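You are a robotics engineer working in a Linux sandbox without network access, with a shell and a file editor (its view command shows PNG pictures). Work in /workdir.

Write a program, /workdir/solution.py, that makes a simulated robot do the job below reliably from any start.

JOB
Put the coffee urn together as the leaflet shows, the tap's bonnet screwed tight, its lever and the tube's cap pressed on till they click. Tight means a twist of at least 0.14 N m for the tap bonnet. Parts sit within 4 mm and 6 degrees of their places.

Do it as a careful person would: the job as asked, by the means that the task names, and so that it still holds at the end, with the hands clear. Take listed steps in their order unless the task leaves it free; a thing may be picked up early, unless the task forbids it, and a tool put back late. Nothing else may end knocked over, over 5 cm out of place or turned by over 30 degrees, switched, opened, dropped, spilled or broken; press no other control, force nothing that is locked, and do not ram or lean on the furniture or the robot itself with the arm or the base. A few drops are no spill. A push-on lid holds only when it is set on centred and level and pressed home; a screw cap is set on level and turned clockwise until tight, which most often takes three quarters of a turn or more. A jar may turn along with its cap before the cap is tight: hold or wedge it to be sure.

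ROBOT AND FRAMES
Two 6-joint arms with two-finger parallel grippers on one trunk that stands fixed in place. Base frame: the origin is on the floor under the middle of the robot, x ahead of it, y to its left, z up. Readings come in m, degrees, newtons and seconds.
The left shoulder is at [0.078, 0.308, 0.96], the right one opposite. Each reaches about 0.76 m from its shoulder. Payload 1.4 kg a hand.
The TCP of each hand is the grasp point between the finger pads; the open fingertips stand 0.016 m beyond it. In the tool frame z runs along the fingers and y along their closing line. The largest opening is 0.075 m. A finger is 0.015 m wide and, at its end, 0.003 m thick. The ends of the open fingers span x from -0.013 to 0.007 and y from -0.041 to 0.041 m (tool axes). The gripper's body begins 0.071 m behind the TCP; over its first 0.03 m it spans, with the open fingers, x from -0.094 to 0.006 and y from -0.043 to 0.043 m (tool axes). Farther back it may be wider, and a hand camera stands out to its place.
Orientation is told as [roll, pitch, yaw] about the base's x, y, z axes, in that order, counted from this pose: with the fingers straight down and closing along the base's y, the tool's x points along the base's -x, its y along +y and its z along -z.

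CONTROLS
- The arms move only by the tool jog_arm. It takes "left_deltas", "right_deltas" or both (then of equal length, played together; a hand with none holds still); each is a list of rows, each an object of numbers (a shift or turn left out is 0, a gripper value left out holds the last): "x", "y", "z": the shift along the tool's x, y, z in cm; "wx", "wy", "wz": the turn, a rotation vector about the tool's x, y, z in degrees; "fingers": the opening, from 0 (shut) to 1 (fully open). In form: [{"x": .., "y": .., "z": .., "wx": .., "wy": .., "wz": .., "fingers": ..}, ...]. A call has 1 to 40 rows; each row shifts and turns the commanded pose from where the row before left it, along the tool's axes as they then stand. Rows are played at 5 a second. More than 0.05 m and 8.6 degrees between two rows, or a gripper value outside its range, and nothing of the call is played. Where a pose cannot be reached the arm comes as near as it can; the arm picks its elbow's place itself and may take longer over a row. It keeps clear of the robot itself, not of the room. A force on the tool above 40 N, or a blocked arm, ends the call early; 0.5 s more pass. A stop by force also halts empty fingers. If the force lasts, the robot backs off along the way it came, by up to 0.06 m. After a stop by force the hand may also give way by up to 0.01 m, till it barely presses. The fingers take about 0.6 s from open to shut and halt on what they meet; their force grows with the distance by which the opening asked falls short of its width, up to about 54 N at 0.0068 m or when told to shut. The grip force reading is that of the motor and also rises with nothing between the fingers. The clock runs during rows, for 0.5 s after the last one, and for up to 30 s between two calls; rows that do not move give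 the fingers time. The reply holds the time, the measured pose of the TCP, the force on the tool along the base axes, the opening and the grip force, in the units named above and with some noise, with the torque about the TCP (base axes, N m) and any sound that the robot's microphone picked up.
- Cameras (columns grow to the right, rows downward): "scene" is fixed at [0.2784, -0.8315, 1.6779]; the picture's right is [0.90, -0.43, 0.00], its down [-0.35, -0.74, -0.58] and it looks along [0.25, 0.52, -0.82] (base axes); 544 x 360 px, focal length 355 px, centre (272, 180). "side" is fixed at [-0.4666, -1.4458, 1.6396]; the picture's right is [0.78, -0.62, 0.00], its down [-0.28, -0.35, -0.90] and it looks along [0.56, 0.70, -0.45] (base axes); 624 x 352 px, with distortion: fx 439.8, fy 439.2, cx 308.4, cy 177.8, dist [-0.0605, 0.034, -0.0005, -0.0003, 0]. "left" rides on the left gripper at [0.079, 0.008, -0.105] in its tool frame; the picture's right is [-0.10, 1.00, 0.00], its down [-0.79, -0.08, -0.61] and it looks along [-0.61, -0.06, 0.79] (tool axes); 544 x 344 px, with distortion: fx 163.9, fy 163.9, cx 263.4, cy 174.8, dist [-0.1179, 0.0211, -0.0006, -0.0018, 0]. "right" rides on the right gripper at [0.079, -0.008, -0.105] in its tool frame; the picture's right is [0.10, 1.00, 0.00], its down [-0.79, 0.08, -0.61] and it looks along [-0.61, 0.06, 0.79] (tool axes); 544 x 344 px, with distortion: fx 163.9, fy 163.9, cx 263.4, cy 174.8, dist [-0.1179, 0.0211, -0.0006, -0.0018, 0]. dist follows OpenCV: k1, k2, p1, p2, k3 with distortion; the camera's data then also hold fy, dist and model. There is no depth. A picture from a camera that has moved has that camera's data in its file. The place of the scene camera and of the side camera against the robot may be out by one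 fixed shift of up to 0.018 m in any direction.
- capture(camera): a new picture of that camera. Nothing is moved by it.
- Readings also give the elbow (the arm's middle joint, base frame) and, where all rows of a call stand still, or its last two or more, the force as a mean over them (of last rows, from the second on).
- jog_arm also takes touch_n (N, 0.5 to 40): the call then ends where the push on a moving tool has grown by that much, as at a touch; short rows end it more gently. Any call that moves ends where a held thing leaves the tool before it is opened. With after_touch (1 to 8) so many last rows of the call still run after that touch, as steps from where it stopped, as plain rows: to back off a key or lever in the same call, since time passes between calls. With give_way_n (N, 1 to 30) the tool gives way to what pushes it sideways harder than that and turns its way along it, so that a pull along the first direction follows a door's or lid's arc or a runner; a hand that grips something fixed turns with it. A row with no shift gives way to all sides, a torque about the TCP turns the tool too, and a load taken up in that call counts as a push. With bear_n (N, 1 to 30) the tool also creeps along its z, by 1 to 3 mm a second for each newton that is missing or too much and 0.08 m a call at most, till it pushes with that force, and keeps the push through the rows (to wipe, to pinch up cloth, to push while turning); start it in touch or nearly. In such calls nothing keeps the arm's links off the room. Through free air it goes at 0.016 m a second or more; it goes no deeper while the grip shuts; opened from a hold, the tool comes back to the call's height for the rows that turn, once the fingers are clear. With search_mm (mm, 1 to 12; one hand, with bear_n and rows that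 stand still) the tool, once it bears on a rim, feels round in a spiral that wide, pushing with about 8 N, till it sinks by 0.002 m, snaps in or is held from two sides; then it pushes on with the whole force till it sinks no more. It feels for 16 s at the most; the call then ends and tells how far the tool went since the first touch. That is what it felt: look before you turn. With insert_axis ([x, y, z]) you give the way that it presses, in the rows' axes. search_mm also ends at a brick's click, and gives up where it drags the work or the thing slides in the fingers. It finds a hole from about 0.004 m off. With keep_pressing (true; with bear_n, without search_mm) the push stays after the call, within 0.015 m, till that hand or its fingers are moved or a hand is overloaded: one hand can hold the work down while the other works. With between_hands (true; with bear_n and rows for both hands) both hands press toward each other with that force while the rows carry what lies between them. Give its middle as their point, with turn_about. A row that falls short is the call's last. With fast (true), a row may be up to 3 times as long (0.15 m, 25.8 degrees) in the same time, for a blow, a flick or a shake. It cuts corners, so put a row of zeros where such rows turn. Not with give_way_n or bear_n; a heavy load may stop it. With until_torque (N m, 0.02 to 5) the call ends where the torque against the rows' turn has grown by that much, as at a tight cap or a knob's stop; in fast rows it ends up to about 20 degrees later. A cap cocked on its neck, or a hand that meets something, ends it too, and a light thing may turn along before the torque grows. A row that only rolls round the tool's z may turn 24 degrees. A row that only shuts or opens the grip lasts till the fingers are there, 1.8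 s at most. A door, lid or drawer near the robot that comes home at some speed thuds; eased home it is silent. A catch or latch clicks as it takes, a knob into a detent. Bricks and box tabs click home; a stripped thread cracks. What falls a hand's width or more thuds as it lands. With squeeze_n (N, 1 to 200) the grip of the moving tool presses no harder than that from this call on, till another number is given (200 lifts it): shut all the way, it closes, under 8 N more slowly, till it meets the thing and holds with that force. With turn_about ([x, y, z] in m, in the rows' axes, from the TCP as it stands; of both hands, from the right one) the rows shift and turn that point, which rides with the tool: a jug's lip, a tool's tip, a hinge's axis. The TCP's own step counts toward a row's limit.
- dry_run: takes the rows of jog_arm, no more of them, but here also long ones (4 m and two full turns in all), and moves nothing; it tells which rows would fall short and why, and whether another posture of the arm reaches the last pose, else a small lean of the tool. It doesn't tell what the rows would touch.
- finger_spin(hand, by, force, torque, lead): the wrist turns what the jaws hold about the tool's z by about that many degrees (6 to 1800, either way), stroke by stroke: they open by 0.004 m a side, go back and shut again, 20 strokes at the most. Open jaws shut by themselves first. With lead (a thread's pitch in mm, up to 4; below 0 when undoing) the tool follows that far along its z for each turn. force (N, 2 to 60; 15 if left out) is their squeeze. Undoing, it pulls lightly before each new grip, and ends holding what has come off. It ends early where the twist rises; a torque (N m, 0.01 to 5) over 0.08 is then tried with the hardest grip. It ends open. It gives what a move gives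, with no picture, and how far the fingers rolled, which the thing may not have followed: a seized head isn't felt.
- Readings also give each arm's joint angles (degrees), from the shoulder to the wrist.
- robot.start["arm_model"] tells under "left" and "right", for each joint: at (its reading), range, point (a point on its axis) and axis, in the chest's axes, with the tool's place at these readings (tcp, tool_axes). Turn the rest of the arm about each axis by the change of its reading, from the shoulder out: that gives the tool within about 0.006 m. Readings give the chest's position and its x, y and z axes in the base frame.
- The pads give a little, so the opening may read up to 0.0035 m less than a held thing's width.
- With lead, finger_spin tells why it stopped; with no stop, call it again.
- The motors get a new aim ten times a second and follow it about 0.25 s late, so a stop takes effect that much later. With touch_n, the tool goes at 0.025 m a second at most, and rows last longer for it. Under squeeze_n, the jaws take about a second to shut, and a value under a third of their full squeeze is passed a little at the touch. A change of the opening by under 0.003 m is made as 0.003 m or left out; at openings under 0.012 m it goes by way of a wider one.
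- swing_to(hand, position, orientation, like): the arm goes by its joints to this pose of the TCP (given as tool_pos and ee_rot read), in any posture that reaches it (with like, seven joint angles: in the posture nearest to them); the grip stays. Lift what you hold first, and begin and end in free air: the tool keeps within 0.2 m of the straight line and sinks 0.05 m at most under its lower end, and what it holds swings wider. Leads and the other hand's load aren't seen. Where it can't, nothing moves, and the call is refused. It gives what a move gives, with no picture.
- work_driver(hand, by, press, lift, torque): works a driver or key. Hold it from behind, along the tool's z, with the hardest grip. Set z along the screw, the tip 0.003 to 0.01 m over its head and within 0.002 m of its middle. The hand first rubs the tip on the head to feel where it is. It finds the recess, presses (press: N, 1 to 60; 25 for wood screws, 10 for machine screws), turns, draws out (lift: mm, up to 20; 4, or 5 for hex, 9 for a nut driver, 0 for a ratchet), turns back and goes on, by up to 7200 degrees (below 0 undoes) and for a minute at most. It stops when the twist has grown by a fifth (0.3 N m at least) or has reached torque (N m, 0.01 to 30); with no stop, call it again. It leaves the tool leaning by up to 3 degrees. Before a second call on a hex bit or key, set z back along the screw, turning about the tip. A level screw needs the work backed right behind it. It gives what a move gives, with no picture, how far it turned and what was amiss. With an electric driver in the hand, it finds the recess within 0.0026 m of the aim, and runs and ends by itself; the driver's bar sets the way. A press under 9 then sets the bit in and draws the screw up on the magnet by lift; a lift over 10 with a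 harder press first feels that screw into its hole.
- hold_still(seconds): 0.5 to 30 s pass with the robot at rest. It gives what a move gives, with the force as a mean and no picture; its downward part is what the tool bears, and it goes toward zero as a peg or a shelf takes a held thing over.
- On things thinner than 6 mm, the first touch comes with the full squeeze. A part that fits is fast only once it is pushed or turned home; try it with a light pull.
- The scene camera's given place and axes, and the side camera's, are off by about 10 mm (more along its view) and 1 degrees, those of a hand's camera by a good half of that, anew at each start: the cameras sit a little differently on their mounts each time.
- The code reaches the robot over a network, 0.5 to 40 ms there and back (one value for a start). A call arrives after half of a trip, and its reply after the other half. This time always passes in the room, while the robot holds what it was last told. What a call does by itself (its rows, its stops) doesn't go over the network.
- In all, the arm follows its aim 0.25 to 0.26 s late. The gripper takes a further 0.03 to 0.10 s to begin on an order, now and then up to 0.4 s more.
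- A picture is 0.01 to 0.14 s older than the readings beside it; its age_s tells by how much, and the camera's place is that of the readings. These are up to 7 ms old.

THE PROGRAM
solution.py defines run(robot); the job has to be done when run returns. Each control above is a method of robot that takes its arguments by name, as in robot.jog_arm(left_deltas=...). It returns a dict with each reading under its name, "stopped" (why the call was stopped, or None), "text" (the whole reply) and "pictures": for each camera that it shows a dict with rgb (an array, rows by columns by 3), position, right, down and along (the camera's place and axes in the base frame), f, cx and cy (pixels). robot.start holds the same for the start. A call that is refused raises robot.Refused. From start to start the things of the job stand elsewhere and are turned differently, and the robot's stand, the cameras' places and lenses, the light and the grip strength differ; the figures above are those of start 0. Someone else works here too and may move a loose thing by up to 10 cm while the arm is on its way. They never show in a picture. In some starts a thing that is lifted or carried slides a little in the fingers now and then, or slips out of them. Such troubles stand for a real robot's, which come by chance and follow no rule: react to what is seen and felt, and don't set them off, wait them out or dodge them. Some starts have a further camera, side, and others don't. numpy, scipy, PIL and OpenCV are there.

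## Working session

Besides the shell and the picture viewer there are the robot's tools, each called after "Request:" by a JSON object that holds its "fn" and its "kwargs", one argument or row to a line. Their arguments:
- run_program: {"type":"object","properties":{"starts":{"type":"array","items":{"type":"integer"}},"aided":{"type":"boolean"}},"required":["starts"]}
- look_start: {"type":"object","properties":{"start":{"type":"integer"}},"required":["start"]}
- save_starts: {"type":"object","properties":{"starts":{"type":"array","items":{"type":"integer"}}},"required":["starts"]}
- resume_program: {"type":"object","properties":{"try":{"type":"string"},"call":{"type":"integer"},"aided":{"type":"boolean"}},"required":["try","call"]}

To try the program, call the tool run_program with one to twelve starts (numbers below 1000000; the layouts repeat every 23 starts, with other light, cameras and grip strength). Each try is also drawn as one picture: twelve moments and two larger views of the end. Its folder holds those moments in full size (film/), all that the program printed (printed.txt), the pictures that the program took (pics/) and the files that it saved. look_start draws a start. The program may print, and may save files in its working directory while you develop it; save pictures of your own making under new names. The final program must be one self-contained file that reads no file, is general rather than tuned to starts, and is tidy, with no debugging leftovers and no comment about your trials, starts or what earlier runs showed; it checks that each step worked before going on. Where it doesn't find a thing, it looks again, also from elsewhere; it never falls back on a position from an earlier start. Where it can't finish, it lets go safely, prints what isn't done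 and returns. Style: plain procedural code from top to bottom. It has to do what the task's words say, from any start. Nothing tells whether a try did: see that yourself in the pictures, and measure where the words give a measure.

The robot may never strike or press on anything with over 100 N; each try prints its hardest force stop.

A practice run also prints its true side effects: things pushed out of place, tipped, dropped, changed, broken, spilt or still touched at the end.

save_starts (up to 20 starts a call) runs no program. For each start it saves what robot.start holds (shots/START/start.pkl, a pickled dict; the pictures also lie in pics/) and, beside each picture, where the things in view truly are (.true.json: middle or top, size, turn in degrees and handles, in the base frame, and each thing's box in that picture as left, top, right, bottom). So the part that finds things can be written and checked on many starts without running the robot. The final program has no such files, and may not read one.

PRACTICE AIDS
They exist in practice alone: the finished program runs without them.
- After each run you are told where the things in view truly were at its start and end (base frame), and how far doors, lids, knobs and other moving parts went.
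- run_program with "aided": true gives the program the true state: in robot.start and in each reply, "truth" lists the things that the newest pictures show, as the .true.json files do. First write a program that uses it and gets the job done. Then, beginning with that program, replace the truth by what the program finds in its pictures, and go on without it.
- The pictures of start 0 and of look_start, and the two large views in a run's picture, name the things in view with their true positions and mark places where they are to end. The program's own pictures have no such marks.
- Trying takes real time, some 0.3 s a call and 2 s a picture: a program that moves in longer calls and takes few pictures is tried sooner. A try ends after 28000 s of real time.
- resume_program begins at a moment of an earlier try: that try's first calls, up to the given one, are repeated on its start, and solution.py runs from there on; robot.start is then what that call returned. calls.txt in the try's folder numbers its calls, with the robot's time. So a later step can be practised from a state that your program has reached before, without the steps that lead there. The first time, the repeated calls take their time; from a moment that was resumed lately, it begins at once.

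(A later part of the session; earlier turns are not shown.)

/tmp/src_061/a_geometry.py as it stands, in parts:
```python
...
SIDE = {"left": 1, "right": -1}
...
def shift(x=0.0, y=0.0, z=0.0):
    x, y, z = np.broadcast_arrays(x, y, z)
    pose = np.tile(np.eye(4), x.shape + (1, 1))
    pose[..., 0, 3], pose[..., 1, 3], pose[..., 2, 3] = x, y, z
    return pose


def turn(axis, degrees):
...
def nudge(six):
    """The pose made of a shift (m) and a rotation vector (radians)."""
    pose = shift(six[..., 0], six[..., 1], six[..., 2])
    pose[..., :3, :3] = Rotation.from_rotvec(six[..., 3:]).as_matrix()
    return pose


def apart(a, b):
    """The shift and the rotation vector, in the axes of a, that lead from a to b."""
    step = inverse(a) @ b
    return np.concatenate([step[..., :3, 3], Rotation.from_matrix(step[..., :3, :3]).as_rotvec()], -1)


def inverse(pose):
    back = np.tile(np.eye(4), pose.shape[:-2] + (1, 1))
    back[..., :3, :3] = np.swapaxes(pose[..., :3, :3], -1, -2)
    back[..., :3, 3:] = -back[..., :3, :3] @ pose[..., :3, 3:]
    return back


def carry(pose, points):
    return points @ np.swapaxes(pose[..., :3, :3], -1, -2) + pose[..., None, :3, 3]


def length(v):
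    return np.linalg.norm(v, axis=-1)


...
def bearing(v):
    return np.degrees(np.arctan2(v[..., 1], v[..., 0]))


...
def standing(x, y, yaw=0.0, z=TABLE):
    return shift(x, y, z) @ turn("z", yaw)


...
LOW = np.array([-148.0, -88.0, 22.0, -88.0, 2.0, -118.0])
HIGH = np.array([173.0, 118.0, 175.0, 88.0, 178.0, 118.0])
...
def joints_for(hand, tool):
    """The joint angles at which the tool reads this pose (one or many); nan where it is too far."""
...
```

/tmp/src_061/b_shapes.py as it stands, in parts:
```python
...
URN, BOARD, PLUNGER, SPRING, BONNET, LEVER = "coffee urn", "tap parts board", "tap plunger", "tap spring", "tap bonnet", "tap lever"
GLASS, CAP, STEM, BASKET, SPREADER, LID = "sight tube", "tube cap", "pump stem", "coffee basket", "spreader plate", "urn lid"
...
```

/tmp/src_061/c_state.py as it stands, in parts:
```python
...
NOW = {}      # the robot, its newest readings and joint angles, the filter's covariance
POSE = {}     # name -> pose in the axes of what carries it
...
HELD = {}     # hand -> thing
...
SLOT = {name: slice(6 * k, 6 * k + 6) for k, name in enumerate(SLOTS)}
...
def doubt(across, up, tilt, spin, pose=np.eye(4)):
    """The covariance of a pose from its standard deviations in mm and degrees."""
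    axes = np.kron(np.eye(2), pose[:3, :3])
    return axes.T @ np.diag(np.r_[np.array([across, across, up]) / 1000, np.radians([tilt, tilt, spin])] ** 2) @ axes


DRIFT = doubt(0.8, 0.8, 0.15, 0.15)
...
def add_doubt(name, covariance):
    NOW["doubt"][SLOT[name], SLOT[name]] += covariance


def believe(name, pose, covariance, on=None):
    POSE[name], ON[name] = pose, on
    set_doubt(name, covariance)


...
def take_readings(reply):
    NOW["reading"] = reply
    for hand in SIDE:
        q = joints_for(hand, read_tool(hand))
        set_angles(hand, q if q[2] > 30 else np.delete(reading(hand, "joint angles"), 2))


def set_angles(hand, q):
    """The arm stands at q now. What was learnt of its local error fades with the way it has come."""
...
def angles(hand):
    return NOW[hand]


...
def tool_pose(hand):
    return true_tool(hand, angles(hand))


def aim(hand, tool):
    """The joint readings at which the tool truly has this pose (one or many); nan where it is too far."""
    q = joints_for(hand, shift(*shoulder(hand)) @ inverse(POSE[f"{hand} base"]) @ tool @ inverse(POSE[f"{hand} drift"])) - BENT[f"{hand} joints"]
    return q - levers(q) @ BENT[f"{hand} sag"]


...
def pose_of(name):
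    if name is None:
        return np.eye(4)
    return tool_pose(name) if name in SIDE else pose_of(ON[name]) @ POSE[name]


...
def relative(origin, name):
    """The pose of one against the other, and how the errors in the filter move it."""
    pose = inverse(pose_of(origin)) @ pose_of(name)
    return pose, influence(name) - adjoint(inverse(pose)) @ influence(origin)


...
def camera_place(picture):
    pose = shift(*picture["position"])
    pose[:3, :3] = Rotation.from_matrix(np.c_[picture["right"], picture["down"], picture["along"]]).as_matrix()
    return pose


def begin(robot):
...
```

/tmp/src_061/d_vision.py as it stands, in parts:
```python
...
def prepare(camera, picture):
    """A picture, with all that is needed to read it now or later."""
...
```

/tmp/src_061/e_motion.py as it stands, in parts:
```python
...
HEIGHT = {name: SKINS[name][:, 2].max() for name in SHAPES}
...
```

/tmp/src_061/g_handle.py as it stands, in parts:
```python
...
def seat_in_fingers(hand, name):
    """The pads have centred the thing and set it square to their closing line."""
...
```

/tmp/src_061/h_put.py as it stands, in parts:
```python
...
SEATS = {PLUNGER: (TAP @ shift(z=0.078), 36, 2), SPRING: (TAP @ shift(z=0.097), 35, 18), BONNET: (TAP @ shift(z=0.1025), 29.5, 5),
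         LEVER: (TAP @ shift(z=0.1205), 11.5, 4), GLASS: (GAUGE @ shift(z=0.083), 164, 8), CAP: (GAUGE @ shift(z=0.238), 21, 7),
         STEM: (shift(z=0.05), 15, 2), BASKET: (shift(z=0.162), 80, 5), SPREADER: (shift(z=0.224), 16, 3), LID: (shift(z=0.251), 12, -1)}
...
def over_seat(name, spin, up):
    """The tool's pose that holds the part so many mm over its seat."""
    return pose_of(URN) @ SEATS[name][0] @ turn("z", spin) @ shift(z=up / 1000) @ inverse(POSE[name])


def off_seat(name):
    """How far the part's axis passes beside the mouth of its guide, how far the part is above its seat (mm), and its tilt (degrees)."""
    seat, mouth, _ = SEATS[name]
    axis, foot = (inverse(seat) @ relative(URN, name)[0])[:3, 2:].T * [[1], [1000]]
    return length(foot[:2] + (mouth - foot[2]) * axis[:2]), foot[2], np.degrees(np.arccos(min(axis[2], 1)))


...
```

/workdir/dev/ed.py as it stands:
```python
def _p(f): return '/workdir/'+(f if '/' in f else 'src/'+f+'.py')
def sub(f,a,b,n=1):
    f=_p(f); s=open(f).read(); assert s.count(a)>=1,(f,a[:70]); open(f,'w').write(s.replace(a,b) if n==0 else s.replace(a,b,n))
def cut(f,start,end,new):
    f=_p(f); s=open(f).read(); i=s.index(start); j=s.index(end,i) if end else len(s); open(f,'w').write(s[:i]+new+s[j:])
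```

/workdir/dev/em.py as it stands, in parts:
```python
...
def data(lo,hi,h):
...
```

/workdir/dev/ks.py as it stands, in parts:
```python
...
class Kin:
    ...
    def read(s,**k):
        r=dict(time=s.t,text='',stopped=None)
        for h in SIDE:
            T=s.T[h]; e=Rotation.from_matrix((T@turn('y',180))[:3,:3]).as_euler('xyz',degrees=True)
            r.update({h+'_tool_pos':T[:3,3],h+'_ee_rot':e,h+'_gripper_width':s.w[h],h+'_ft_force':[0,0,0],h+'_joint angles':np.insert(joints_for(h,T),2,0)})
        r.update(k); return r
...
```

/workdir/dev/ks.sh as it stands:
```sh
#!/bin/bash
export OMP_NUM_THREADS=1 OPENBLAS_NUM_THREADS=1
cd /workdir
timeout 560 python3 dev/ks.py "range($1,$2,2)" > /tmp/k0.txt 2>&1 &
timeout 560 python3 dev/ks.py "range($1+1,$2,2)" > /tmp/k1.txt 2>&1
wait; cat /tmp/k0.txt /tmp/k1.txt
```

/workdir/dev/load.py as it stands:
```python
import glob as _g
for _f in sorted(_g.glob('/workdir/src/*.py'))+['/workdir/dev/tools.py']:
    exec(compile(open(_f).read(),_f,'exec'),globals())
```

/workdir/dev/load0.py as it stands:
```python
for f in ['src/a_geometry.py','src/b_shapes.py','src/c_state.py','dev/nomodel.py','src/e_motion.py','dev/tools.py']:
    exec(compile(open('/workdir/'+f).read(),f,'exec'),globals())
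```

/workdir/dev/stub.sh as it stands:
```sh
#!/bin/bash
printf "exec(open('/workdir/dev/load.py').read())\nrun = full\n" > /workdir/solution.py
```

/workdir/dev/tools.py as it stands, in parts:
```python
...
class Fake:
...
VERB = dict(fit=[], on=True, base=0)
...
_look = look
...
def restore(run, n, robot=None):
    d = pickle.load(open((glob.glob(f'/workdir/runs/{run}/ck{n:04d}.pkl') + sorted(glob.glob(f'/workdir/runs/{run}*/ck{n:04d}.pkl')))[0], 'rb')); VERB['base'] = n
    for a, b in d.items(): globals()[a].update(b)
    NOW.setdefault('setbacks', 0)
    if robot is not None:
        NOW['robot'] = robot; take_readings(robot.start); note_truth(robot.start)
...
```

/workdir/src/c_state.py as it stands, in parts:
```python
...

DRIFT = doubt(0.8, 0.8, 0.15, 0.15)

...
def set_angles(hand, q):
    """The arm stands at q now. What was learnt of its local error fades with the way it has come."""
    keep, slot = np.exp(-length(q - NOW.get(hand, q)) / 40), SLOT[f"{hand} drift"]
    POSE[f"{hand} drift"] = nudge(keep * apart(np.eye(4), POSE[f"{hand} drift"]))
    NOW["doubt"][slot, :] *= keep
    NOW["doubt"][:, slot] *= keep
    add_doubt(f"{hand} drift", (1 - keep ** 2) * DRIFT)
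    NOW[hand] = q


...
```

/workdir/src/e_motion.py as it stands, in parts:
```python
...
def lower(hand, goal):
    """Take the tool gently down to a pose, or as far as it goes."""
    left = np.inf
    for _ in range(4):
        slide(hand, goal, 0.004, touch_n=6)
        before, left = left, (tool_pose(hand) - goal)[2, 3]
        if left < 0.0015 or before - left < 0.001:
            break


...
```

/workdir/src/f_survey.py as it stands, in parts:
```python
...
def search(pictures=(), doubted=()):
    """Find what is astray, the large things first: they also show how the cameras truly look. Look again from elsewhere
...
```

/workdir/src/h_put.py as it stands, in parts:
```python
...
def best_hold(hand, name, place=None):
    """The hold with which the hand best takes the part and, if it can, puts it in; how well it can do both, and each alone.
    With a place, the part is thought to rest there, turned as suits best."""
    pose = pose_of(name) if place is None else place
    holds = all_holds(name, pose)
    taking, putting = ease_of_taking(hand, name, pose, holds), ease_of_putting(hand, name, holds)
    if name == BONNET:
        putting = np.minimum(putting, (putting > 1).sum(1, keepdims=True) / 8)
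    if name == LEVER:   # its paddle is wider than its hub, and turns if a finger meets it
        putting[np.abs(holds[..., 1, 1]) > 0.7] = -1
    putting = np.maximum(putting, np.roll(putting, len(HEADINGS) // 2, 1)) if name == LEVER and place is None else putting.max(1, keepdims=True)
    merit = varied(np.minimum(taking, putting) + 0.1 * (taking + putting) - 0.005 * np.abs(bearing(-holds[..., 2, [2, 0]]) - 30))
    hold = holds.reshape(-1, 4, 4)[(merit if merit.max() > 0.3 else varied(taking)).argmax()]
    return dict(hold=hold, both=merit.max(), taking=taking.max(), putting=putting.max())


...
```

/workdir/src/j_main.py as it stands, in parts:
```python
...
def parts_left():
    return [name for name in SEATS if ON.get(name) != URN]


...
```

View /workdir/pics/a.png

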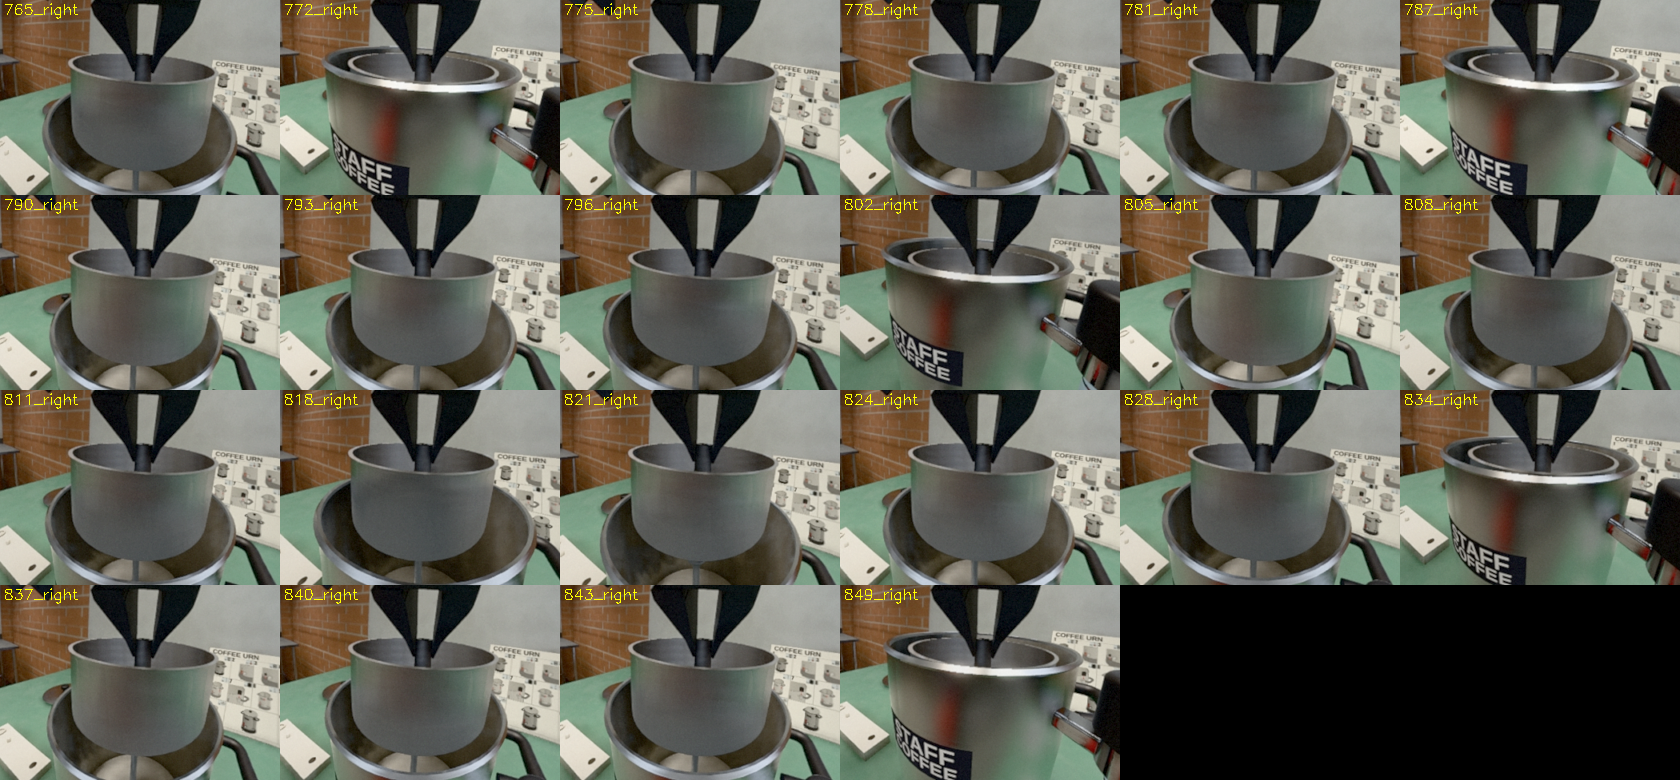

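```bash
cd /workdir && ls runs/064_start152/ck* | tr '\n' ' ' | sed 's/runs.064_start152.//g'; cat runs/063_start152/pics/772_right.json | tr -d ' \n' | cut -c1-400; cat > dev/rp.py <<'E'
# replay pictures of a plain run with the filter of a logged run on the same start
import os,json; os.environ['KIN']='1'
exec(open('/workdir/dev/load.py').read())
def setup(run,ck):
    global START,MOUNT
    START=pickle.load(open(f'/workdir/runs/{run}/data.pkl','rb'))['start']; begin(Fake(START)); MOUNT={h:POSE[h+' camera'] for h in SIDE}; restore(run,ck); NOW['reading']=dict(START)
def load(run,n,h,width):
    p=json.load(open(f'/workdir/runs/{run}/pics/{n:03d}_{h}.json')); p['rgb']=cv2.imread(f'/workdir/runs/{run}/pics/{n:03d}_{h}.png')[...,::-1].copy()
    set_angles(h,joints_for(h,camera_place(p)@inverse(MOUNT[h]))); NOW['reading'][h+'_gripper_width']=width; return p
def see(run,n,h,width,*first):
    global photograph
    p=load(run,n,h,width); photograph=lambda cam: prepare(cam,p); VERB['fit'].clear(); r=_look(h,*first)
    print(n,h,' '.join(VERB['fit'])[:150],*([np.round(off_seat(x),1) for x in HELD.values()])); return r
E
cat > /tmp/t.py <<'E'
exec(open('/workdir/dev/rp.py').read())
setup('064_start152',int(sorted(glob.glob('/workdir/runs/064_start152/ck*'))[-4][-8:-4])); print(parts_left())
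R='063_start152'
believe(URN,standing(0.502,-0.034,178,POSE[URN][2,3]),doubt(3,0.3,0.1,2))
see(R,742,'left',0.045); see(R,743,'right',0.026); see(R,747,'right',0.034,BASKET); see(R,749,'right',0.034,BASKET)
load(R,754,'right',0.017); POSE[BASKET]=shift(z=0.033)@POSE[BASKET]; seat_in_fingers('right',BASKET); add_doubt(BASKET,doubt(2,3,1,0))
see(R,754,'right',0.017,BASKET); load(R,759,'right',0.017); see(R,758,'left',0.045,URN)
for n in (759,762,765,772,775,778,781,787,790,793,796,802): see(R,n,'right',0.017,BASKET,URN); see(R,n+1,'left',0.045,URN,BASKET)
E
echo; python3 /tmp/t.py 2>&1 | cut -c1-200 | tail -34
```

```text
ck0017.pkl ck0082.pkl ck0179.pkl ck0272.pkl ck0299.pkl ck0330.pkl ck0413.pkl ck0448.pkl ck0485.pkl ck0571.pkl ck0600.pkl ck0639.pkl ck0674.pkl ck0711.pkl {"position":[0.3694,-0.078,1.0236],"right":[-0.3976,0.9175,0.0016],"down":[0.0847,0.035,0.9958],"along":[0.9137,0.3961,-0.0916],"f":163.9,"cx":263.4,"cy":174.8,"fy":163.9,"dist":[-0.1179,0.0211,-0.0006,-0.0018,0],"model":"radial","age_s":0.029}

['coffee basket', 'spreader plate', 'urn lid']
742 left urn 0.86/242/0 board 1.00/70/0 lever 0.92/26/0 tube 0.87/30/0 bonnet 0.70/20/0 cap 0.67/18/1 plate 1.00/34/0 lid 1.00/73/0
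743 right urn 0.83/259/0 board 1.00/44/1 lever 0.92/26/0 tube 0.83/41/0 bonnet 0.80/20/0 !cap 0.50/26/1 basket 0.96/49/0 plate 1.00/71/1 lid 1.00/13/0
747 right basket 0.84/190/3 !urn 0.61/38/8
749 right basket~0.88 0.89/188/1 lid 1.00/14/1
754 right basket 0.82/77/4 lid 1.00/12/4 [ 263.9 -131.5    0.3]
758 left urn 0.83/143/2 lever 0.93/14/1 !tube 0.40/20/0 cap 0.90/20/2 basket 0.81/150/3 plate 1.00/30/0 [ 3.4 99.7  1.1]
759 right basket 0.97/80/1 urn 0.81/91/9 board 1.00/60/1 lid 1.00/32/0 [  4.  100.    0.9]
760 left urn 0.85/143/1 basket 0.81/150/1 lever 0.79/14/0 !tube 0.40/20/0 cap 0.90/20/1 plate 1.00/30/0 [ 4.  99.9  0.9]
762 right basket 0.96/80/1 urn 0.80/99/5 board 1.00/61/1 lid 1.00/26/0 [ 1.4 92.7  0.4]
763 left urn 0.85/143/1 basket 0.70/148/2 lever 0.79/14/0 !tube 0.45/20/0 cap 0.85/20/0 plate 1.00/30/0 [ 1.4 92.7  0.2]
765 right basket 0.95/80/1 urn 0.84/111/2 board 1.00/62/3 lid 1.00/17/0 [ 1.2 84.7  0.3]
766 left urn 0.85/143/1 basket 0.68/144/3 lever 0.79/14/0 !tube 0.45/20/0 cap 0.85/20/0 plate 1.00/30/0 [ 1.2 84.4  0.1]
772 right urn 0.86/139/1 board 1.00/72/0 cap 0.78/51/2 lid 0.73/15/0 [ 6.7 30.9  1.6]
773 left urn 0.88/156/1 !basket 0.43/65/1 lever 0.79/14/0 !tube 0.45/20/0 cap 0.85/20/0 plate 1.00/30/0 [ 6.7 30.9  1.6]
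775 right basket 0.86/80/0 urn 0.83/96/0 board 1.00/62/0 lid 0.97/39/0 [  6.3 102.1   1.1]
776 left urn 0.88/144/1 basket 0.78/139/1 lever 0.86/14/0 !tube 0.45/20/0 cap 0.85/20/0 plate 1.00/30/0 [  6.6 102.1   1. ]
778 right basket 0.91/80/0 urn 0.84/121/5 board 1.00/65/1 lid 0.92/24/1 [ 4.5 88.7  1. ]
779 left urn 0.85/143/1 basket 0.71/146/3 lever 0.79/14/0 !tube 0.45/20/0 cap 0.85/20/0 plate 1.00/30/0 [ 4.5 88.5  0.7]
781 right basket 0.95/80/0 urn 0.87/112/2 board 1.00/62/0 lid 0.95/20/0 [ 1.8 88.1  0.3]
782 left urn 0.86/144/1 basket 0.74/145/2 lever 0.79/14/0 !tube 0.45/20/0 cap 0.85/20/0 plate 1.00/30/0 [ 1.9 88.   0.2]
787 right urn 0.87/143/2 board 1.00/72/0 cap 0.81/53/1 lid 0.75/16/0 [ 8.4 31.1  1.5]
788 left urn 0.87/157/0 !basket 0.44/66/1 lever 0.79/14/0 !tube 0.45/20/0 cap 0.85/20/0 plate 1.00/30/0 [ 8.4 31.1  1.5]
790 right basket 0.88/80/0 urn 0.85/100/1 board 1.00/62/0 lid 0.95/38/0 [  8.8 102.2   0.9]
791 left urn 0.88/143/1 basket 0.75/146/3 lever 0.79/14/0 !tube 0.45/20/0 cap 0.87/15/0 plate 1.00/30/0 [  8.8 102.    0.6]
793 right basket 0.93/80/1 urn~0.82 0.83/101/1 board 1.00/64/15 lid 1.00/25/0 [ 2.6 89.4  0.8]
794 left urn 0.86/143/4 basket 0.76/147/2 lever 0.71/14/0 !tube 0.45/20/0 cap 0.85/20/1 plate 1.00/30/0 [ 2.4 89.1  0.7]
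796 right basket 0.95/80/0 urn 0.85/103/5 board 1.00/62/7 lid 0.95/20/0 [ 1.5 87.3  0.3]
797 left urn 0.86/144/2 basket 0.73/147/2 lever 0.71/14/0 !tube 0.45/20/0 cap 0.85/20/0 plate 1.00/30/0 [ 1.4 87.1  0.2]
802 right urn~0.79 0.82/139/1 board 1.00/72/2 cap 0.85/60/2 lid 0.92/13/0 [12.4 28.8  3.3]
803 left urn 0.88/158/4 !basket 0.44/66/0 lever 0.93/14/0 !tube 0.45/20/0 cap 0.89/19/0 plate 1.00/30/0 [12.5 28.8  3.3]
```

```bash
cd /workdir && cat >> /tmp/t.py <<'E'
print('LOW',LOW,'HIGH',HIGH)
for n in (765,772,775,778,781,787,796,802,811,818,828,834,843,849):
    load(R,n,'right',0.017); P=inverse(SEATS[BASKET][0])@relative(URN,BASKET)[0]; spin=round(bearing(P[:,0])/10)*10; up=87 if P[2,3]>0.08 else 35
    g=over_seat(BASKET,spin,up); T=tool_pose('right')
    print(n,angles('right').round(1),(angles('right')-aim('right',g)).round(1),(1000*turn('z',90-bearing(T[:,1]))[:3,:3]@(T-g)[:3,3]).round(1))
E
python3 /tmp/t.py 2>&1 | cut -c1-200 | tail -15; sed -n 88,149p src/a_geometry.py | cut -c1-200
```

```text
LOW [-148.  -88.   22.  -88.    2. -118.] HIGH [173. 118. 175.  88. 178. 118.]
765 [33.6 22.3 69.3 40.2 97.2 12.6] [-0.   0.1  0.3 -0.4 -0.3 -0.2] [ 0.7  0.7 -1.9]
772 [33.8 20.5 83.3 29.6 97.5 12.7] [-0.  -0.3  0.4  1.4 -0.2 -0.1] [-6.6 -1.9 -3.4]
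775 [33.5 22.8 64.2 45.7 97.3 12.6] [-0.1  0.6 -4.9  5.2 -0.2 -0.1] [-5.  -1.8 15.2]
778 [33.7 22.2 68.3 42.2 97.5 12.6] [ 0.1 -0.1 -0.8  1.6 -0.1 -0.1] [-3.8 -0.3  2. ]
781 [33.7 21.9 69.1 40.9 97.5 12.5] [ 0.  -0.3  0.   0.3 -0.1 -0.2] [-1.9 -0.1  1.4]
787 [33.9 20.2 83.8 29.4 98.  12.8] [ 0.1 -0.7  0.9  1.3  0.3 -0. ] [-8.  -2.3 -3.5]
796 [33.4 22.6 68.4 40.9 97.2 12.5] [-0.2  0.3 -0.7  0.3 -0.4 -0.2] [ 1.4 -0.8  0.8]
802 [33.6 20.9 82.5 31.7 97.8 12.6] [-0.2  0.  -0.4  3.6  0.2 -0.3] [-10.4  -5.5  -5.7]
811 [33.8 22.6 68.2 41.5 97.3 12.7] [ 0.2  0.3 -0.9  1.  -0.2  0. ] [-0.9  1.9  0.7]
818 [33.7 21.2 74.8 32.9 97.3 12.7] [-0.1  0.3 -8.   4.7 -0.3 -0.1] [ 8.9  3.3 40.1]
828 [33.2 22.4 68.6 41.6 97.4 12.7] [-0.4  0.2 -0.5  1.  -0.2 -0. ] [-1.2 -3.6 -0.6]
834 [33.4 20.5 83.1 30.  97.4 12.7] [-0.4 -0.4  0.3  1.9 -0.3 -0.1] [-6.9 -4.6 -2.6]
843 [33.7 22.3 68.6 41.7 97.5 12.7] [ 0.   0.  -0.5  1.2 -0.1 -0. ] [-2.7 -0.3  0.3]
849 [33.9 20.3 83.8 29.  97.6 13. ] [ 0.1 -0.6  0.9  0.9 -0.1  0.2] [-6.9 -0.5 -3.2]


# ---------------------------------------------------------------- arms

LOW = np.array([-148.0, -88.0, 22.0, -88.0, 2.0, -118.0])
HIGH = np.array([173.0, 118.0, 175.0, 88.0, 178.0, 118.0])
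STIFFNESS = np.array([400.0, 400.0, 400.0, 15.0, 15.0, 15.0])
UPPER_ARM, FOREARM, WRIST = 0.264, (0.245, 0.06), 0.074
WRIST_TO_TOOL = turn("y", 180) @ shift(0.044, 0, 0.1663)


def shoulder(hand):
    return np.array([0.06, 0.3 * SIDE[hand], 0.96])


def links(hand, q):
    """The poses of upper arm, forearm, wrist and tool for joint angles q (one set or many)."""
    s, q = SIDE[hand], np.moveaxis(np.asarray(q, float), -1, 0)
    upper = shift(*shoulder(hand)) @ turn("z", -s * q[0]) @ shift(0.02) @ turn("y", q[1])
    fore = upper @ shift(z=UPPER_ARM) @ turn("y", q[2] - 90)
    wrist = fore @ shift(FOREARM[0], 0, FOREARM[1]) @ turn("y", q[3] - 90) @ shift(z=-WRIST)
    return upper, fore, wrist, wrist @ turn("x", s * (q[4] - 90)) @ turn("z", s * q[5]) @ WRIST_TO_TOOL


def joints_for(hand, tool):
    """The joint angles at which the tool reads this pose (one or many); nan where it is too far."""
    s, flange = SIDE[hand], tool @ inverse(WRIST_TO_TOOL)
    centre = flange[..., :3, 3] - shoulder(hand)
    m = turn("z", -bearing(centre)) @ flange
    pitch = np.arctan2(m[..., 0, 2], m[..., 2, 2])
    out, up = length(centre[..., :2]) - 0.02 + WRIST * np.sin(pitch), centre[..., 2] + WRIST * np.cos(pitch)
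    fore = np.hypot(*FOREARM)
    cosine = (out ** 2 + up ** 2 - UPPER_ARM ** 2 - fore ** 2) / (2 * UPPER_ARM * fore)
    bend = np.arccos(np.where(np.abs(cosine) <= 1, cosine, np.nan))
    lift = np.arctan2(out, up) - np.arctan2(fore * np.sin(bend), UPPER_ARM + fore * np.cos(bend))
    elbow = bend + np.arctan2(FOREARM[1], FOREARM[0])
    return np.degrees(np.stack([-s * np.radians(bearing(centre)), lift, elbow, pitch + np.pi - lift - elbow,
                                np.pi / 2 - s * np.arcsin(np.clip(m[..., 1, 2], -1, 1)),
                                s * np.arctan2(m[..., 1, 0], m[..., 1, 1])], -1))


def slack(q):
    """Degrees left to the nearest joint limit."""
    return np.nan_to_num(np.minimum(q - LOW, HIGH - q).min(-1), nan=-99.0)


def hand_balls(width):
    """Balls (x, y, z, radius in the tool's axes) that make up the fingers, the gripper and the camera."""
    balls = [(72, 0, -112, 25), (80, 0, -120, 20), (45, 0, -124, 11), (20, 0, -124, 11), (-44, 0, -118, 32), (-44, 0, -148, 32)]
    balls += [(-76, 0, -104, 13)] + [(-89, s * (500 * width + y), -62, 7) for y in (5, 18) for s in (-1, 1)]
    balls += [(x, y, -84, 17) for x in (-78, -55, -32, -10) for y in (-28, 0, 28)] + [(-4, y, -68, 10) for y in (-36, -18, 0, 18, 36)]
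    for z in (14.5, 8, 1, -7, -17, -29, -42, -55):
        half = 1.5 + 0.15 * (14.5 - z)
        back, front = np.interp(z, [-60, -42, -4, 16], [-88, -56, -13, -5]), np.interp(z, [-4, 16], [7, 4])
        balls += [(x, s * (500 * width + half), z, half) for x in np.linspace(back + half, front - half, 3) for s in (-1, 1)]
    return np.array(balls) / 1000


ARM_BALLS = [np.array(b) / 1000 for b in (
    [(0, 0, z, 48) for z in (0, 66, 132, 198, 264)],
    [(x, 0, 60, 40) for x in (45, 95, 145, 195, 245)],
    [(0, 0, 0, 36), (30, 0, 0, 36), (62, 0, 0, 35), (45, 0, 45, 35)])]
```

```bash
cd /workdir && cat > /tmp/t2.py <<'E'
import glob,re,numpy as np,collections
D=collections.defaultdict(list)
for f in sorted(glob.glob('/workdir/runs/0[4-9]*/notes.txt')):
    for l in open(f):
        m=re.search(r'lowered left (\S+) (.*?) est in urn \[(.*?)\] tilt (\S+)',l)
        if m:
            p=np.array(m[3].split(),float); n=m[2]; c={'sight tube':(70.5,100),'tube cap':(70.5,100)}.get(n,(165,0) if n.startswith('tap') else (0,0)); r=np.hypot(*(p[:2]-c))
            if r<25 and float(m[1])<3: D[n+(' hi' if n=='coffee basket' and p[2]>180 else '')].append(r)
for k in sorted(D): print(k,len(D[k]),np.percentile(D[k],[50,80,90,97,100]).round(1))
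E
python3 /tmp/t2.py
```

```text
coffee basket 63 [0.8 1.  1.2 1.5 1.7]
coffee basket hi 86 [ 0.9  2.6  5.3  6.9 12.6]
pump stem 71 [0.7 1.2 1.5 3.8 4.2]
sight tube 304 [0.9 1.5 2.1 3.7 7.7]
spreader plate 62 [1.  1.4 1.6 2.  3.2]
tap bonnet 67 [0.7 1.2 1.5 1.9 2.5]
tap lever 128 [1.1 1.8 2.5 3.7 3.9]
tap plunger 62 [0.8 1.2 1.6 2.4 2.9]
tap spring 68 [0.9 1.6 2.1 3.8 4.7]
tube cap 96 [0.8 1.7 2.9 3.7 4.7]
urn lid 68 [0.8 1.7 2.7 5.2 6.1]
```

```bash
cd /workdir && python3 - <<'E'
exec(open('/workdir/dev/ed.py').read())
sub('e_motion','''    """Take the tool gently down to a pose, or as far as it goes."""''','''    """Take the tool gently down to a pose, or as far as it goes. The soft wrist may stray to the side on the way."""''')
sub('e_motion','''        before, left = left, (tool_pose(hand) - goal)[2, 3]
''','''        off = (tool_pose(hand) - goal)[:3, 3]
        before, left = left, max(off[2], length(off[:2]) - 0.001)
''')
E
cat > dev/mkep.py <<'E'
# episodes for the passive replay: from a checkpoint to the first alignment of the next part
import glob,re,pickle,os,numpy as np
os.makedirs('/tmp/ep',exist_ok=True); N=0
for d in sorted(glob.glob('/workdir/runs/0[4-9]*')):
    if not os.path.exists(d+'/data.pkl') or not os.path.exists(d+'/notes.txt'): continue
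    L=open(d+'/notes.txt').read().splitlines()
    if not any('SURVEY' in l for l in L) or not any(' aligned ' in l for l in L): continue
    D=pickle.load(open(d+'/data.pkl','rb')); cks=[int(f[-8:-4]) for f in sorted(glob.glob(d+'/ck*'))]
    num=[int(l.split()[0]) if l[:1].isdigit() else -1 for l in L]
    for ck in cks:
        after=[(n,l) for n,l in zip(num,L) if n>ck]; k=next((i for i,(n,l) in enumerate(after) if ' aligned ' in l),None)
        if k is None: continue
        text='\n'.join(l for n,l in after[:k])
        if text.count('TAKEN')!=1 or re.search('TROUBLE|FIND|RECOVER|HAULED|LET GO|DRAWN|DROP',text) or any(ck<c<after[k][0] for c in cks): continue
        n=after[k][0]; m=re.search(r'aligned (.*) up (\S+) est (\S+) (\S+) true (\S+) (\S+)',after[k][1]); e=np.array(m.groups()[2:],float)
        if np.abs(e).max()>9: continue
        pickle.dump(dict(dir=os.path.basename(d),ck=ck,name=m[1],hand=re.search('TAKEN (\w+)',text)[1],est=e[:2],true=e[2:],log=[x for x in D['log'] if ck<=x[0]<=n],shots={s['n']:s for s in D['shots'] if ck<s['n']<=n}),open('/tmp/ep/%s_%s_%d.pkl'%(m[1].split()[-1],os.path.basename(d),ck),'wb')); N+=1
print(N)
E
python3 dev/mkep.py 2>&1 | tail -3; ls /tmp/ep | cut -d_ -f1 | sort | uniq -c | tr '\n' ' '; du -sh /tmp/ep
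cat > dev/ep.py <<'E'
# passive replay: python3 dev/ep.py PATTERN k n [patch.py]
import sys,os; os.environ['KIN']='1'
args=sys.argv[1:]
exec(open('/workdir/dev/load.py').read())
look=_look
if len(args)>3: exec(open(args[3]).read())
START=pickle.load(open('/tmp/rb_start.pkl','rb'))
for f in sorted(sum([glob.glob('/tmp/ep/'+p+'*') for p in args[0].split(',')],[]))[int(args[1])::int(args[2])]:
    c=pickle.load(open(f,'rb')); name,hand=c['name'],c['hand']; begin(Fake(START)); restore(c['dir'],c['ck']); k=0; VERB['fit'].clear(); held=0
    for n,control,kw,r in c['log']:
        if 'left_tool_pos' in r: take_readings(r)
        if n==c['ck']: continue
        if 'squeeze_n' in kw: seat_in_fingers(hand,name)
        if control=='capture':
            s=c['shots'][n]; photograph=lambda cam: prepare(cam,s); k+=1; held+=bool(HELD)
            look(s['cam'],*(() if k<3 else (name,) if held<2 else (name,URN) if s['cam']==hand else (URN,name)))
            if os.environ.get('V'): print('  ',n,' '.join(VERB['fit'])[:160]); VERB['fit'].clear()
    back=turn('z',90-bearing(tool_pose(hand)[:,1]))[:2,:2]; mid=carry(pose_of(name),np.array([[0,0,HEIGHT[name]/2]]))[0]
    e=1000*back@(mid-(pose_of(URN)@SEATS[name][0])[:3,3])[:2]
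    print(f[8:-4],*(c['true']-e).round(2),*(c['true']-c['est']).round(2),sum('urn~' in x for x in VERB['fit']),sum(x.startswith('!urn') for x in VERB['fit']),flush=True)
E
cat > dev/ep.sh <<'E'
#!/bin/bash
export OMP_NUM_THREADS=1 OPENBLAS_NUM_THREADS=1
cd /workdir
python3 dev/ep.py "$1" 0 2 $3 > /tmp/ep_$2.0 2>&1 &
python3 dev/ep.py "$1" 1 2 $3 > /tmp/ep_$2.1 2>&1
wait; sort /tmp/ep_$2.[01] > /tmp/ep_$2.txt; python3 dev/eps.py $2
E
cat > dev/eps.py <<'E'
import sys,numpy as np,collections
for tag in sys.argv[1:]:
    D=collections.defaultdict(list)
    for l in open(f'/tmp/ep_{tag}.txt'):
        w=l.split()
        try: v=np.array(w[1:],float); assert len(v)==6
        except Exception: print(l[:150]); continue
        D[w[0].split('_')[0]].append(v); D['ALL'].append(v)
    for k in sorted(D):
        a=np.array(D[k]); r=np.hypot(a[:,0],a[:,1])
        print(tag,'%-8s'%k,len(a),'bias',a[:,:2].mean(0).round(1),'sd',a[:,:2].std(0).round(2),'90%% %.1f max %.1f'%(np.percentile(r,90),r.max()),'logged sd',a[:,2:4].std(0).round(2),'moves %.2f refused %.2f'%(a[:,4].mean(),a[:,5].mean()))
E
chmod +x dev/ep.sh; time timeout 500 dev/ep.sh cap,lever,plunger,bonnet,tube,spring base 2>&1 | cut -c1-170 | tail -12
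```

```text
/workdir/dev/mkep.py:17: SyntaxWarning: invalid escape sequence '\w'
  pickle.dump(dict(dir=os.path.basename(d),ck=ck,name=m[1],hand=re.search('TAKEN (\w+)',text)[1],est=e[:2],true=e[2:],log=[x for x in D['log'] if ck<=x[0]<=n],shots={s['n']:s for s in D['shots'] if ck<s['n']<=n}),open('/tmp/ep/%s_%s_%d.pkl'%(m[1].split()[-1],os.path.basename(d),ck),'wb')); N+=1
550
     58 basket      57 bonnet      50 cap      62 lever      52 lid      40 plate      62 plunger      60 spring      56 stem      53 tube 2.8G	/tmp/ep
  File "/workdir/src/d_vision2.py", line 26, in observe

  File "/workdir/src/f_survey.py", line 310, in look

  File "/workdir/src/f_survey.py", line 310, in look

Traceback (most recent call last):

Traceback (most recent call last):

ValueError: matmul: Input operand 1 has a mismatch in its core dimension 0, with gufunc signature (n?,k),(k,m?)->(n?,m?) (size 150 is different from 1
ValueError: matmul: Input operand 1 has a mismatch in its core dimension 0, with gufunc signature (n?,k),(k,m?)->(n?,m?) (size 150 is different from 1
real	0m0.450s
user	0m0.619s
sys	0m0.091s
```

```bash
cd /workdir && python3 - <<'E'
import glob,pickle,os
for f in glob.glob('/tmp/ep/*'):
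    w=os.path.basename(f)[:-4].split('_'); d=pickle.load(open('/workdir/runs/%s_%s/ck%04d.pkl'%(w[1],w[2],int(w[3])),'rb'))
    if len(d['NOW']['doubt'])!=144: os.remove(f)
E
ls /tmp/ep | wc -l; time timeout 560 dev/ep.sh cap,lever,plunger,bonnet,tube,spring base 2>&1 | cut -c1-170 | tail -12
```

```text
400
base ALL      237 bias [-0.  -0.1] sd [1.13 1.1 ] 90% 2.4 max 3.6 logged sd [1.14 1.1 ] moves 0.32 refused 0.50
base bonnet   39 bias [-0.5 -0.3] sd [1.21 1.1 ] 90% 2.4 max 3.6 logged sd [1.24 1.11] moves 0.33 refused 0.74
base cap      38 bias [ 0.6 -0.8] sd [1.01 1.16] 90% 2.8 max 3.3 logged sd [1.01 1.15] moves 0.18 refused 0.34
base lever    40 bias [-0.1 -0.4] sd [1.08 0.8 ] 90% 2.4 max 3.3 logged sd [1.09 0.8 ] moves 0.50 refused 0.38
base plunger  40 bias [-0.5  0.3] sd [0.94 1.11] 90% 2.2 max 3.1 logged sd [1.01 1.12] moves 0.30 refused 0.25
base spring   40 bias [-0.1 -0.1] sd [1.02 0.89] 90% 2.2 max 2.7 logged sd [0.95 0.89] moves 0.33 refused 0.85
base tube     40 bias [0.6 0.3] sd [0.97 1.05] 90% 2.5 max 3.5 logged sd [0.96 1.05] moves 0.30 refused 0.45
real	3m15.236s
user	6m22.606s
sys	0m2.113s
```

```bash
cd /workdir && for v in 0.1 0.35; do cat > /tmp/e$v.py <<E
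def set_angles(hand, q):
    way = length(q - NOW.get(hand, q))
    keep, slot = np.exp(-way / 40 - $v * min(way, 1)), SLOT[f"{hand} drift"]
    POSE[f"{hand} drift"] = nudge(keep * apart(np.eye(4), POSE[f"{hand} drift"]))
    NOW["doubt"][slot, :] *= keep
    NOW["doubt"][:, slot] *= keep
    add_doubt(f"{hand} drift", (1 - keep ** 2) * DRIFT)
    NOW[hand] = q
E
timeout 280 dev/ep.sh cap,lever,plunger,bonnet,tube,spring e$v /tmp/e$v.py 2>&1 | cut -c1-170 | tail -7; done
```

```text
e0.1 ALL      237 bias [ 0.  -0.2] sd [1.11 1.06] 90% 2.4 max 3.5 logged sd [1.14 1.1 ] moves 0.27 refused 0.51
e0.1 bonnet   39 bias [-0.4 -0.3] sd [1.18 1.05] 90% 2.3 max 3.5 logged sd [1.24 1.11] moves 0.23 refused 0.77
e0.1 cap      38 bias [ 0.5 -0.8] sd [0.99 1.06] 90% 2.7 max 3.4 logged sd [1.01 1.15] moves 0.11 refused 0.34
e0.1 lever    40 bias [ 0.  -0.4] sd [1.05 0.75] 90% 2.2 max 3.0 logged sd [1.09 0.8 ] moves 0.45 refused 0.38
e0.1 plunger  40 bias [-0.5  0.3] sd [0.97 1.09] 90% 2.4 max 3.1 logged sd [1.01 1.12] moves 0.23 refused 0.25
e0.1 spring   40 bias [-0.1 -0.1] sd [1.03 0.85] 90% 2.1 max 2.6 logged sd [0.95 0.89] moves 0.33 refused 0.85
e0.1 tube     40 bias [0.6 0.3] sd [0.94 1.04] 90% 2.4 max 3.3 logged sd [0.96 1.05] moves 0.28 refused 0.47
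e0.35 ALL      237 bias [ 0.1 -0.2] sd [1.07 1.03] 90% 2.2 max 3.8 logged sd [1.14 1.1 ] moves 0.11 refused 0.51
e0.35 bonnet   39 bias [-0.5 -0.4] sd [1.12 0.99] 90% 2.2 max 3.3 logged sd [1.24 1.11] moves 0.08 refused 0.74
e0.35 cap      38 bias [ 0.5 -0.9] sd [0.91 0.95] 90% 2.3 max 3.8 logged sd [1.01 1.15] moves 0.05 refused 0.34
e0.35 lever    40 bias [ 0.3 -0.5] sd [1.02 0.77] 90% 2.2 max 2.6 logged sd [1.09 0.8 ] moves 0.23 refused 0.40
e0.35 plunger  40 bias [-0.5  0.2] sd [0.93 1.15] 90% 2.4 max 3.1 logged sd [1.01 1.12] moves 0.10 refused 0.25
e0.35 spring   40 bias [ 0.1 -0. ] sd [1.01 0.86] 90% 2.0 max 2.6 logged sd [0.95 0.89] moves 0.07 refused 0.85
e0.35 tube     40 bias [0.6 0.1] sd [0.83 1.01] 90% 2.1 max 3.1 logged sd [0.96 1.05] moves 0.12 refused 0.45
```

```bash
cd /workdir && sed 's/0.35/0.9/' /tmp/e0.35.py > /tmp/e0.9.py; (cat /tmp/e0.35.py; echo 'DRIFT = doubt(1.2, 1.2, 0.25, 0.25)') > /tmp/eD.py; for v in e0.9 eD; do timeout 280 dev/ep.sh cap,lever,plunger,bonnet,tube,spring $v /tmp/$v.py 2>&1 | cut -c1-170 | tail -7; done
```

```text
e0.9 ALL      237 bias [ 0.1 -0.2] sd [1.08 1.05] 90% 2.2 max 4.1 logged sd [1.14 1.1 ] moves 0.06 refused 0.51
e0.9 bonnet   39 bias [-0.5 -0.4] sd [1.11 1.  ] 90% 2.2 max 3.3 logged sd [1.24 1.11] moves 0.05 refused 0.74
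e0.9 cap      38 bias [ 0.5 -0.9] sd [0.92 0.92] 90% 2.3 max 4.1 logged sd [1.01 1.15] moves 0.03 refused 0.34
e0.9 lever    40 bias [ 0.3 -0.5] sd [1.04 0.85] 90% 2.2 max 3.0 logged sd [1.09 0.8 ] moves 0.12 refused 0.40
e0.9 plunger  40 bias [-0.6  0.2] sd [0.94 1.2 ] 90% 2.4 max 3.2 logged sd [1.01 1.12] moves 0.07 refused 0.25
e0.9 spring   40 bias [0.1 0. ] sd [1.01 0.9 ] 90% 2.1 max 2.6 logged sd [0.95 0.89] moves 0.07 refused 0.85
e0.9 tube     40 bias [0.6 0. ] sd [0.83 1.  ] 90% 2.1 max 3.1 logged sd [0.96 1.05] moves 0.03 refused 0.45
eD ALL      237 bias [-0.  -0.2] sd [1.07 1.04] 90% 2.3 max 3.4 logged sd [1.14 1.1 ] moves 0.03 refused 0.49
eD bonnet   39 bias [-0.7 -0.4] sd [1.1  0.98] 90% 2.5 max 2.9 logged sd [1.24 1.11] moves 0.00 refused 0.69
eD cap      38 bias [ 0.4 -0.9] sd [0.83 0.96] 90% 2.2 max 3.4 logged sd [1.01 1.15] moves 0.00 refused 0.32
eD lever    40 bias [ 0.3 -0.4] sd [0.94 0.79] 90% 2.1 max 2.6 logged sd [1.09 0.8 ] moves 0.03 refused 0.40
eD plunger  40 bias [-0.7  0.3] sd [0.88 1.16] 90% 2.3 max 3.3 logged sd [1.01 1.12] moves 0.03 refused 0.25
eD spring   40 bias [ 0.1 -0. ] sd [1.02 0.87] 90% 2.0 max 2.6 logged sd [0.95 0.89] moves 0.07 refused 0.85
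eD tube     40 bias [0.6 0.1] sd [0.81 0.99] 90% 2.1 max 3.0 logged sd [0.96 1.05] moves 0.05 refused 0.45
```

```bash
cd /workdir && (cat /tmp/e0.35.py; echo 'DRIFT = doubt(1, 1, 0.2, 0.2)') > /tmp/eE.py; timeout 280 dev/ep.sh stem,basket,plate,lid base2 2>&1 | cut -c1-170 | tail -5;  timeout 280 dev/ep.sh stem,basket,plate,lid,cap eE /tmp/eE.py 2>&1 | cut -c1-170 | tail -6; python3 - <<'E' 2>&1 | tail -5
import os; os.environ['KIN']='1'
exec(open('/workdir/dev/load.py').read())
START=pickle.load(open('/tmp/rb_start.pkl','rb')); R={'left':[],'right':[]}
for l in open('/tmp/ep_eE.txt'):
    w=l.split()
    if not w[0].startswith('cap'): continue
    c=pickle.load(open('/tmp/ep/'+w[0]+'.pkl','rb')); begin(Fake(START)); restore(c['dir'],c['ck']); take_readings([r for n,_,_,r in c['log'] if 'left_tool_pos' in r][-1])
    e=np.array(w[1:3],float); back=turn('z',90-bearing(tool_pose(c['hand'])[:,1]))[:2,:2]; R[c['hand']].append(np.r_[e,POSE[URN][:2,:2].T@back.T@e])
for h in R: print(h,len(R[h]),np.mean(R[h],0).round(2),np.std(R[h],0).round(2))
E
```

```text
base2 ALL      163 bias [0.4 0.2] sd [1.07 1.03] 90% 2.4 max 3.7 logged sd [1.25 1.02] moves 0.36 refused 1.16
base2 basket   46 bias [-0.4 -0.2] sd [0.7  0.92] 90% 1.7 max 2.1 logged sd [0.75 0.93] moves 0.52 refused 1.39
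base2 lid      42 bias [0.  0.4] sd [0.57 1.14] 90% 2.0 max 3.0 logged sd [0.58 1.11] moves 0.10 refused 2.50
base2 plate    32 bias [2.  0.1] sd [0.72 0.83] 90% 3.1 max 3.7 logged sd [0.69 0.82] moves 0.22 refused 0.41
base2 stem     43 bias [0.3 0.6] sd [0.72 0.99] 90% 2.2 max 3.2 logged sd [1.34 0.99] moves 0.56 refused 0.16
eE ALL      201 bias [ 0.3 -0.2] sd [1.07 1.  ] 90% 2.3 max 3.9 logged sd [1.21 1.12] moves 0.10 refused 0.99
eE basket   46 bias [-0.5 -0.1] sd [0.69 0.85] 90% 1.7 max 2.4 logged sd [0.75 0.93] moves 0.17 refused 1.41
eE cap      38 bias [ 0.5 -0.9] sd [0.91 0.94] 90% 2.3 max 3.9 logged sd [1.01 1.15] moves 0.03 refused 0.29
eE lid      42 bias [-0.1 -0. ] sd [0.58 1.06] 90% 1.8 max 2.5 logged sd [0.58 1.11] moves 0.07 refused 2.45
eE plate    32 bias [ 1.9 -0.2] sd [0.69 0.79] 90% 2.8 max 3.7 logged sd [0.69 0.82] moves 0.06 refused 0.41
eE stem     43 bias [0.1 0.3] sd [0.8  0.95] 90% 1.8 max 2.9 logged sd [1.34 0.99] moves 0.16 refused 0.14
left 10 [ 0.67 -0.4  -0.59  0.34] [0.96 0.73 0.74 1.03]
right 28 [ 0.38 -1.03 -0.96  0.46] [0.87 0.95 0.86 1.  ]
```

```bash
cd /workdir && cat > /tmp/t3.py <<'E'
import glob,re,numpy as np,collections
D=collections.defaultdict(list); O=collections.defaultdict(list)
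for f in sorted(glob.glob('/workdir/runs/0[5-9]*/notes.txt')):
    cur=None
    for l in open(f):
        m=re.search(r'final (.*?) est in urn.*true in urn \[(.*?)\]',l)
        if m: D[m[1]].append(np.array(m[2].split(),float))
        m=re.search(r'TAKEN \w+ pitch \d+ (.*?) est',l)
        if m: cur=[m[1],0]
        m=re.search(r'aligned (.*) up (\S+)',l)
        if m and cur and float(m[2])>{'sight tube':140,'coffee basket':60}.get(m[1],-9): cur[1]+=1
        if 'LET GO' in l and cur and cur[1]: O[cur[0]].append(cur[1]); cur=None
for k in ('tube cap','sight tube','tap plunger','tap bonnet'):
    a=np.array(D[k]); a=a[np.hypot(*(a-np.median(a,0)).T)<5]; print(k,len(a),a.mean(0).round(2))
for k in O: print(k,np.bincount(O[k])[1:])
E
python3 /tmp/t3.py
```

```text
tube cap 37 [70.16 99.34]
sight tube 39 [70.16 99.42]
tap plunger 28 [164.4    0.25]
tap bonnet 30 [164.36   0.35]
tap spring [23  6  0  1]
tap bonnet [24  5  1]
tap lever [24  4  0  1  0  8]
tube cap [36  0  0  1  0  3]
pump stem [37  1]
sight tube [40  1  0  2]
coffee basket [38  3  2  4  1]
spreader plate [34  3]
urn lid [38]
tap plunger [28]
```

```bash
cd /workdir && grep -c "aligned tap lever" runs/0[5-9]*/notes.txt | awk -F: '$2>2' | tr '\n' ' '; grep -c "aligned tube cap" runs/0[5-9]*/notes.txt | awk -F: '$2>2' | tr '\n' ' '
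```

```text
runs/050_start18/notes.txt:24 runs/050_start30/notes.txt:24 runs/054_start109/notes.txt:4 runs/060_start402/notes.txt:7 runs/060_start407/notes.txt:12 runs/064_start152/notes.txt:4 
```

```bash
cd /workdir && python3 - <<'E'
exec(open('/workdir/dev/ed.py').read())
sub('c_state','DRIFT = doubt(0.8, 0.8, 0.15, 0.15)','DRIFT = doubt(1, 1, 0.2, 0.2)')
sub('c_state','''fades with the way it has come."""
    keep, slot = np.exp(-length(q - NOW.get(hand, q)) / 40), SLOT[f"{hand} drift"]
''','''fades with the way it has come, and with the play in its joints."""
    way, slot = length(q - NOW.get(hand, q)), SLOT[f"{hand} drift"]
    keep = np.exp(-way / 40 - 0.35 * min(way, 1))
''')
sub('h_put','''    if name == BONNET:
        putting = np.minimum(putting, (putting > 1).sum(1, keepdims=True) / 8)
''','''    if name == BONNET:   # the hand needs room to swing round it
        swing = (putting > 1).sum(1, keepdims=True)
        putting = np.minimum(putting, swing / 8 - 0.5 * (swing < 3))
''')
E
dev/ks.sh 0 46 > /tmp/ks_all.txt 2>&1; awk '$2=="ok"{n++; t+=$3} END{print n,t/n}' /tmp/ks_all.txt; grep -v "^The urn is put\| ok " /tmp/ks_all.txt | cut -c1-200 | head; grep -o "\.\.\.*" /tmp/ks_all.txt | awk '{print length($0)}' | sort -n | tail -8 | tr '\n' ' '
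```

```text
46 522.87
14 14 16 17 20 20 29 29 
```

```bash
cd /workdir && dev/stub.sh; df -h /workdir /tmp | cut -c1-80
```

```text
Filesystem      Size  Used Avail Use% Mounted on
/dev/vda        252G   49G   33G  61% /
/dev/vda        252G   49G   33G  61% /
```

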